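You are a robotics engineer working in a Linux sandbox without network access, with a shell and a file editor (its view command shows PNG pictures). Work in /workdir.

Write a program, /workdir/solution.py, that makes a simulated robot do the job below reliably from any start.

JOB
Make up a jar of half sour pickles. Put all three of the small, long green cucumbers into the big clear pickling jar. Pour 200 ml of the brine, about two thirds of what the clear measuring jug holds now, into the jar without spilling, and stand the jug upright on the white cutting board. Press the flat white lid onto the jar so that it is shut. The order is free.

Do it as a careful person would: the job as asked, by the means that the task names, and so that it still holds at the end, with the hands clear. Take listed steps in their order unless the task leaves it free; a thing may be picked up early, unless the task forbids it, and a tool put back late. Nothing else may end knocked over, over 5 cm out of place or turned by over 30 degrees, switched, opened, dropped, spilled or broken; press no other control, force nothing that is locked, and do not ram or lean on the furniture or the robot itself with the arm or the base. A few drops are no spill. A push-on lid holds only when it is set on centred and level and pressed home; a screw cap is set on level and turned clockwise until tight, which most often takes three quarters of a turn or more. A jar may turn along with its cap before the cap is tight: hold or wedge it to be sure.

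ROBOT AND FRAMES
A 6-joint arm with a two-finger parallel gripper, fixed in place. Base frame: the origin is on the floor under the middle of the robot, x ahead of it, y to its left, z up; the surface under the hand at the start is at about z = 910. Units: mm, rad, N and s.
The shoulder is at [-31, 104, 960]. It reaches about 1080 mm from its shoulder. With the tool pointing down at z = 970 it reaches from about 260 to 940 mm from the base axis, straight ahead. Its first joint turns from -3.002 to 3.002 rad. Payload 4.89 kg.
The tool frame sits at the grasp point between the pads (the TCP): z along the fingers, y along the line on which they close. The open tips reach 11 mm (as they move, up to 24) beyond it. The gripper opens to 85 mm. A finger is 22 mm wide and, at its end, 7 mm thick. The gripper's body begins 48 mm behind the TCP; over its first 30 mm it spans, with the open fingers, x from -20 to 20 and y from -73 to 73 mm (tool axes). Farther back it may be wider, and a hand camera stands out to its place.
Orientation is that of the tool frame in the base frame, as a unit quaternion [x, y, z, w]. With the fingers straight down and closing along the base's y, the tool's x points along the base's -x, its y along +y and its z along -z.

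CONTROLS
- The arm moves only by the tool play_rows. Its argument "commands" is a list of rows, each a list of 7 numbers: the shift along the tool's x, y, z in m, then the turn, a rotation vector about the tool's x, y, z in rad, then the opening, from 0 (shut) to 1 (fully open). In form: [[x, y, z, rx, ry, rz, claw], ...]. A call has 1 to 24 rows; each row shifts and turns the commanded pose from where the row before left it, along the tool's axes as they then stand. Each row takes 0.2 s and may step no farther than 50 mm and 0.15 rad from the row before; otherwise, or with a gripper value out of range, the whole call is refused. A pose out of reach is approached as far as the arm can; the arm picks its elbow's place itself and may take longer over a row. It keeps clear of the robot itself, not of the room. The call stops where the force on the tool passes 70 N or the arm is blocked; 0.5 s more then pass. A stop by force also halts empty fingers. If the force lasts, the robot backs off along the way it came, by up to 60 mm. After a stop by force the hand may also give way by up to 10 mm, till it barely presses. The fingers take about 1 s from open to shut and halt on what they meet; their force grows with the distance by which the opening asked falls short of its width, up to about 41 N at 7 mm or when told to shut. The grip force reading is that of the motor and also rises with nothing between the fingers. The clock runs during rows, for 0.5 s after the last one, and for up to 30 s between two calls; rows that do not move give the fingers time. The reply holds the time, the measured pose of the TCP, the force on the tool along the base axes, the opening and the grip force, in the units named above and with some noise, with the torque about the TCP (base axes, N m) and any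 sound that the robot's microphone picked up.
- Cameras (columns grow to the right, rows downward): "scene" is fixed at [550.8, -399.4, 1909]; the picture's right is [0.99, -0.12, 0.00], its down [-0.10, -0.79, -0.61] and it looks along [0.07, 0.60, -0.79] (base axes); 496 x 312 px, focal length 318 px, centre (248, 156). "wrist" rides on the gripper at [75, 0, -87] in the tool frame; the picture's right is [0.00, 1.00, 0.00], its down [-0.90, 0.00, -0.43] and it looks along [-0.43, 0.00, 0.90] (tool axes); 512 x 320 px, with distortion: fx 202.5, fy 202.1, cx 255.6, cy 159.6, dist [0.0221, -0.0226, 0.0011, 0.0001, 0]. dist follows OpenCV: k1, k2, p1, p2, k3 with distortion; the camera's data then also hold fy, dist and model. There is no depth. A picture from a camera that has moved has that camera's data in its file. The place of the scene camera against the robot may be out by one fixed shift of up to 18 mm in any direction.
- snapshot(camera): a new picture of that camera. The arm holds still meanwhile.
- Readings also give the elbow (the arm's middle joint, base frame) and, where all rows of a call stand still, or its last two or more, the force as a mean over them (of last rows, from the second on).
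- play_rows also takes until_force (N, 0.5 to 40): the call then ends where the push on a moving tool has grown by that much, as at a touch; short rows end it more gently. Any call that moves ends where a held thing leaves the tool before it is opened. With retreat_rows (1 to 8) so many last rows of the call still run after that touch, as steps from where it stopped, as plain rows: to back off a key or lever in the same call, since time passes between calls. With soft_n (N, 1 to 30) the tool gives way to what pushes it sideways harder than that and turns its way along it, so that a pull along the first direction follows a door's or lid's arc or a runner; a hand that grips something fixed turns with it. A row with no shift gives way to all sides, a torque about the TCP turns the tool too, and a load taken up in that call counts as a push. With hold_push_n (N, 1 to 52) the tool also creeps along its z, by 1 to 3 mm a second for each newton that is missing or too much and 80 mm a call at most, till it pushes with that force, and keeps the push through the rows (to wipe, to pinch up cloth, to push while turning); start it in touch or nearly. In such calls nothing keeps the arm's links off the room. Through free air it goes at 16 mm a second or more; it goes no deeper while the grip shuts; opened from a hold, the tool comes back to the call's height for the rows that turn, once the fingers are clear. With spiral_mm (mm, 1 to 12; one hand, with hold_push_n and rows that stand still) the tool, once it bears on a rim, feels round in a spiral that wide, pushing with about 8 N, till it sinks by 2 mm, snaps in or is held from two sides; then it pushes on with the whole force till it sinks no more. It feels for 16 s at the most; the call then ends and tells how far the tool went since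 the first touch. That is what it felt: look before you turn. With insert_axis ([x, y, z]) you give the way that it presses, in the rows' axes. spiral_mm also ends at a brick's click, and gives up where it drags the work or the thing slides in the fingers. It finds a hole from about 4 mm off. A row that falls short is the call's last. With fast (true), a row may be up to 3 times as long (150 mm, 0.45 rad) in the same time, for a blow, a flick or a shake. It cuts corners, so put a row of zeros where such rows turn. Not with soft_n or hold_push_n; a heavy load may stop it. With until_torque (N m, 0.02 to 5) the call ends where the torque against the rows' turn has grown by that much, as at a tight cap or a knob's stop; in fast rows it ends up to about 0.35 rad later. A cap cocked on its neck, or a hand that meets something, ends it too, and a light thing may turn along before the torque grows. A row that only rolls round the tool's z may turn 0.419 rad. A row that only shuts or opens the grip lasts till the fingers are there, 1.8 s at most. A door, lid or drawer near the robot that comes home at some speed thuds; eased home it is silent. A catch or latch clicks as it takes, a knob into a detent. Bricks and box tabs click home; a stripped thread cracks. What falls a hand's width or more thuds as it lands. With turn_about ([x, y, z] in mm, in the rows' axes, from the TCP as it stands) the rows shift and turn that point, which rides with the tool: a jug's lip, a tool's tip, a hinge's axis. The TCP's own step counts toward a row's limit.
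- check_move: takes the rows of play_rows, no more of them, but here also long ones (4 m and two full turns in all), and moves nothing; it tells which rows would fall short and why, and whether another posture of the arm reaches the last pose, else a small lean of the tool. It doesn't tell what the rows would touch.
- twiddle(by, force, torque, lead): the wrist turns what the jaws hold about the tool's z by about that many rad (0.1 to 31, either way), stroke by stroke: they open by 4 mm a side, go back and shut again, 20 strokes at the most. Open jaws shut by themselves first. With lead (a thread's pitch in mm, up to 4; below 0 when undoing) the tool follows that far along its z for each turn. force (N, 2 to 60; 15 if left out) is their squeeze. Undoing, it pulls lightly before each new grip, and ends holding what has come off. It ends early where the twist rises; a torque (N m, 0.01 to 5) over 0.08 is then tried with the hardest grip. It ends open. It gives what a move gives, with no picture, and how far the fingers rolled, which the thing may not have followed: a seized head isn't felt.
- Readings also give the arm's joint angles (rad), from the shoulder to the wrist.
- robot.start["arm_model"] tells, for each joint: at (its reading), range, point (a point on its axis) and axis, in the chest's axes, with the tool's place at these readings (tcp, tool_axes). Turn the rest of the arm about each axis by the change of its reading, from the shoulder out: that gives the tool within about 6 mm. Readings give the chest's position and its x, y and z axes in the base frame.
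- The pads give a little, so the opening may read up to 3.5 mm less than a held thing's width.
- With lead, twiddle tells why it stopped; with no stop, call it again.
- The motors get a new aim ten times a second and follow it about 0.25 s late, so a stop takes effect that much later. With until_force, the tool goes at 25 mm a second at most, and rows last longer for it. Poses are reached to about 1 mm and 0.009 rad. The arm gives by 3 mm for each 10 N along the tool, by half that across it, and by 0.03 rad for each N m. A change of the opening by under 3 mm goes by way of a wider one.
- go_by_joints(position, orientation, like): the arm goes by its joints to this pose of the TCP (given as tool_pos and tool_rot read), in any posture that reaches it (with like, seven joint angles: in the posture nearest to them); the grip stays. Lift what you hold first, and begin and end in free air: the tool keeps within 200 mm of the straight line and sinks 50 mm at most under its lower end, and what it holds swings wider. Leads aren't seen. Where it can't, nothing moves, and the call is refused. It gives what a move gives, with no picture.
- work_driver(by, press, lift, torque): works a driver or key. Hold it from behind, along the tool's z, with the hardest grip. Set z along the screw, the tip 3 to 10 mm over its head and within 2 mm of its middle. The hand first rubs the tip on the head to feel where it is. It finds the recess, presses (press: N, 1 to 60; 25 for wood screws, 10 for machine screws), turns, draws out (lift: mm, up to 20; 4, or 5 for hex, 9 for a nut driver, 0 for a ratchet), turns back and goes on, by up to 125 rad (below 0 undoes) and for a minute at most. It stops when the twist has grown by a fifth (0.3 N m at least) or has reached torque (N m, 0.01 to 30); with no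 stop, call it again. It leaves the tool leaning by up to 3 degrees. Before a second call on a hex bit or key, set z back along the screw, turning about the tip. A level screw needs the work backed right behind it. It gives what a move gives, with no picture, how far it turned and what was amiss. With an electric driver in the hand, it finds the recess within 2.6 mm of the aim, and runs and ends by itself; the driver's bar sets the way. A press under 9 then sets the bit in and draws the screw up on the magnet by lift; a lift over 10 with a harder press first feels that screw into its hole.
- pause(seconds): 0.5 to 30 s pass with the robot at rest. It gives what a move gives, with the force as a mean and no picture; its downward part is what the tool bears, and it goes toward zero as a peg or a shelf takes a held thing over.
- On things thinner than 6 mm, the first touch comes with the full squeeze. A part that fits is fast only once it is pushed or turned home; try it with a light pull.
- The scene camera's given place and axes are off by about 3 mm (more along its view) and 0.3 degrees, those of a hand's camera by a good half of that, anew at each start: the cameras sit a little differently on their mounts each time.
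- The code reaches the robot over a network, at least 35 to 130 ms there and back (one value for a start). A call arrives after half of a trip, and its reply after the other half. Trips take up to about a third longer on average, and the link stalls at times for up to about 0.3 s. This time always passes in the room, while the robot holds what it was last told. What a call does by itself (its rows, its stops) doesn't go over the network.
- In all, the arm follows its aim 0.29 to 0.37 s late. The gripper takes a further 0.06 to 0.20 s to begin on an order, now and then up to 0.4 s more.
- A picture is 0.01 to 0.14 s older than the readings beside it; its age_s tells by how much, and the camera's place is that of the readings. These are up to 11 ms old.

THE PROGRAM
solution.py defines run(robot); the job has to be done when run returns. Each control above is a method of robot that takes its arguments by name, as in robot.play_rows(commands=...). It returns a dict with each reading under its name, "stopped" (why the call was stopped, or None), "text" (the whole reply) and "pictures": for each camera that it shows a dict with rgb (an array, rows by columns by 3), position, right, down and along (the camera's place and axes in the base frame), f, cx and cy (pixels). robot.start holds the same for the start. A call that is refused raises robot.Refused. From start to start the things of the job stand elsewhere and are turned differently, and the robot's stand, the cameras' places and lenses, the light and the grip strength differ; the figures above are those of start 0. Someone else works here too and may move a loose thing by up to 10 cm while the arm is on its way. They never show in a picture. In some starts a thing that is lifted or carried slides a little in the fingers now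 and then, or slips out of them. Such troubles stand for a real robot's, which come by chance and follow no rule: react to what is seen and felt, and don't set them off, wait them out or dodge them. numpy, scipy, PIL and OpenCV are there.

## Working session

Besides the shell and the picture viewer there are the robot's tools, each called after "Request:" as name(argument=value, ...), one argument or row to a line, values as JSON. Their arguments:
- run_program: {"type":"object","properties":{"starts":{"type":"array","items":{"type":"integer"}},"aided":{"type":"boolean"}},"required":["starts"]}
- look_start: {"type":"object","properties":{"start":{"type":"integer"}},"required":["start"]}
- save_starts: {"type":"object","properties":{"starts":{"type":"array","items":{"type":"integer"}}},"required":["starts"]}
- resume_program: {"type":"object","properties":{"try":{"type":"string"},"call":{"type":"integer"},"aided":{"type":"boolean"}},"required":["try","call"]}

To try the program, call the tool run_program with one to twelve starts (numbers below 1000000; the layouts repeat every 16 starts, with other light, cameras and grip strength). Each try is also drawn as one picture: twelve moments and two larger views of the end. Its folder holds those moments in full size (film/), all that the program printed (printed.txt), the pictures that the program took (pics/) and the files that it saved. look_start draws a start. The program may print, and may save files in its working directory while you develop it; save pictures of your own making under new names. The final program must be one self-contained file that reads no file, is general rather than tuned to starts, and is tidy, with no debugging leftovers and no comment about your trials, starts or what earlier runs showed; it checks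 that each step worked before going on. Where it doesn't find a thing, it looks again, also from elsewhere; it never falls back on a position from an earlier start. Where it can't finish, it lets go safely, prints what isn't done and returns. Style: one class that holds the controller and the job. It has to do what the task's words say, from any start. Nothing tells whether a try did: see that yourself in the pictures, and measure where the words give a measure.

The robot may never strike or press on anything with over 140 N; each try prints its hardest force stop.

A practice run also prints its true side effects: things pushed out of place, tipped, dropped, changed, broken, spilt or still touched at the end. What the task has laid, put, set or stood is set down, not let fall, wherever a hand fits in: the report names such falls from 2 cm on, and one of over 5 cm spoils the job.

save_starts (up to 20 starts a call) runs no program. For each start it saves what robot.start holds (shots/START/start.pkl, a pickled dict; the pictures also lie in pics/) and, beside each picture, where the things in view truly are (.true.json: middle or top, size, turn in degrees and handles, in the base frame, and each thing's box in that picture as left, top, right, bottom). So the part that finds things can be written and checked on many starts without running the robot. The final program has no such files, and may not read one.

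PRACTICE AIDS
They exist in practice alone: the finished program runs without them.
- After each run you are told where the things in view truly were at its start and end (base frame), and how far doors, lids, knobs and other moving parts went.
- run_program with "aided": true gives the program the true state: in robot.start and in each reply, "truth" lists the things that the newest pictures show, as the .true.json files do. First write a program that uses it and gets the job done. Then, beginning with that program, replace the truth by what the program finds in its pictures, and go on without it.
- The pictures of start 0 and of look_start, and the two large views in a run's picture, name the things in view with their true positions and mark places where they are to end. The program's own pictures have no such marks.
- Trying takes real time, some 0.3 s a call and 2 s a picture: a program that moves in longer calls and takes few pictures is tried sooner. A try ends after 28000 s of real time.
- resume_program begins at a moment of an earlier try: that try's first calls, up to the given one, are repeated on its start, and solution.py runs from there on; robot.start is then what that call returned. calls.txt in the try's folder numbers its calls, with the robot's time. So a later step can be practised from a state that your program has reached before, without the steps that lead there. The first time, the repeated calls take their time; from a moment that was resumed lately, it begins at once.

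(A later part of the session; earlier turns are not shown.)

View /workdir/v/a.png

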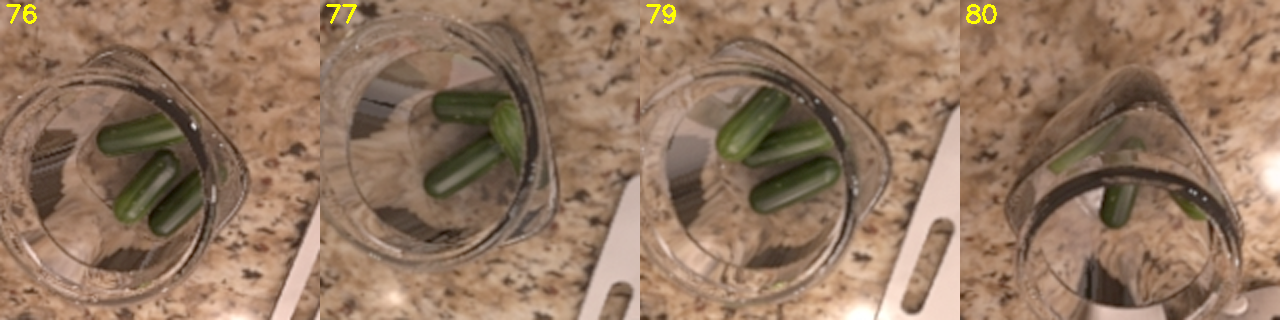

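View /workdir/v/b.png

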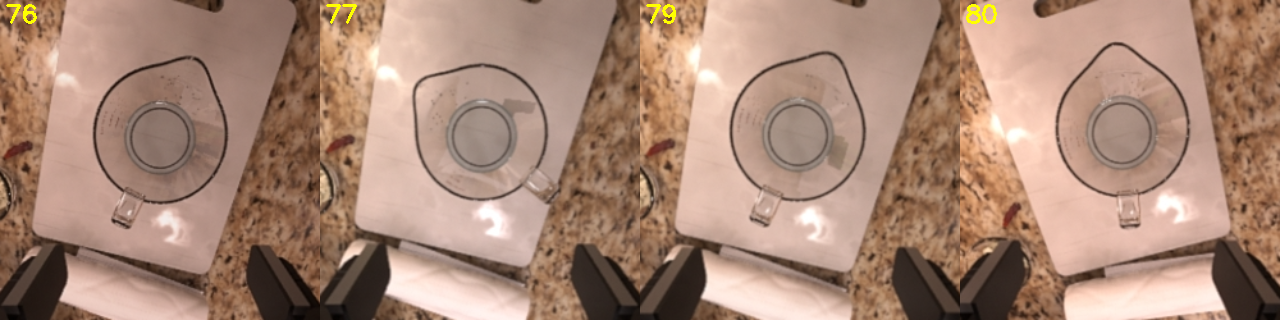

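View /workdir/runs/038_start80/film.png

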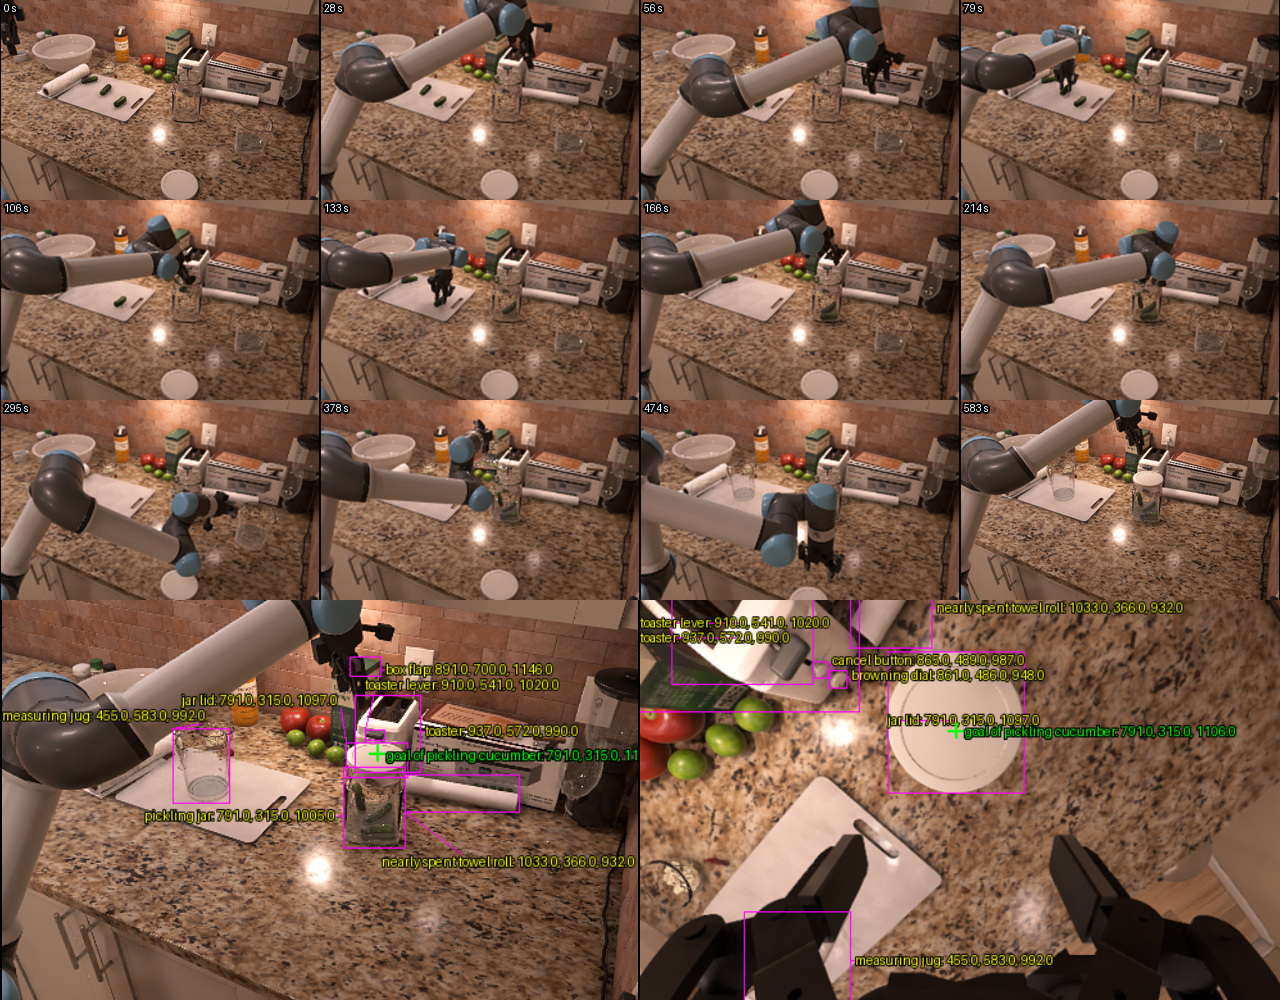

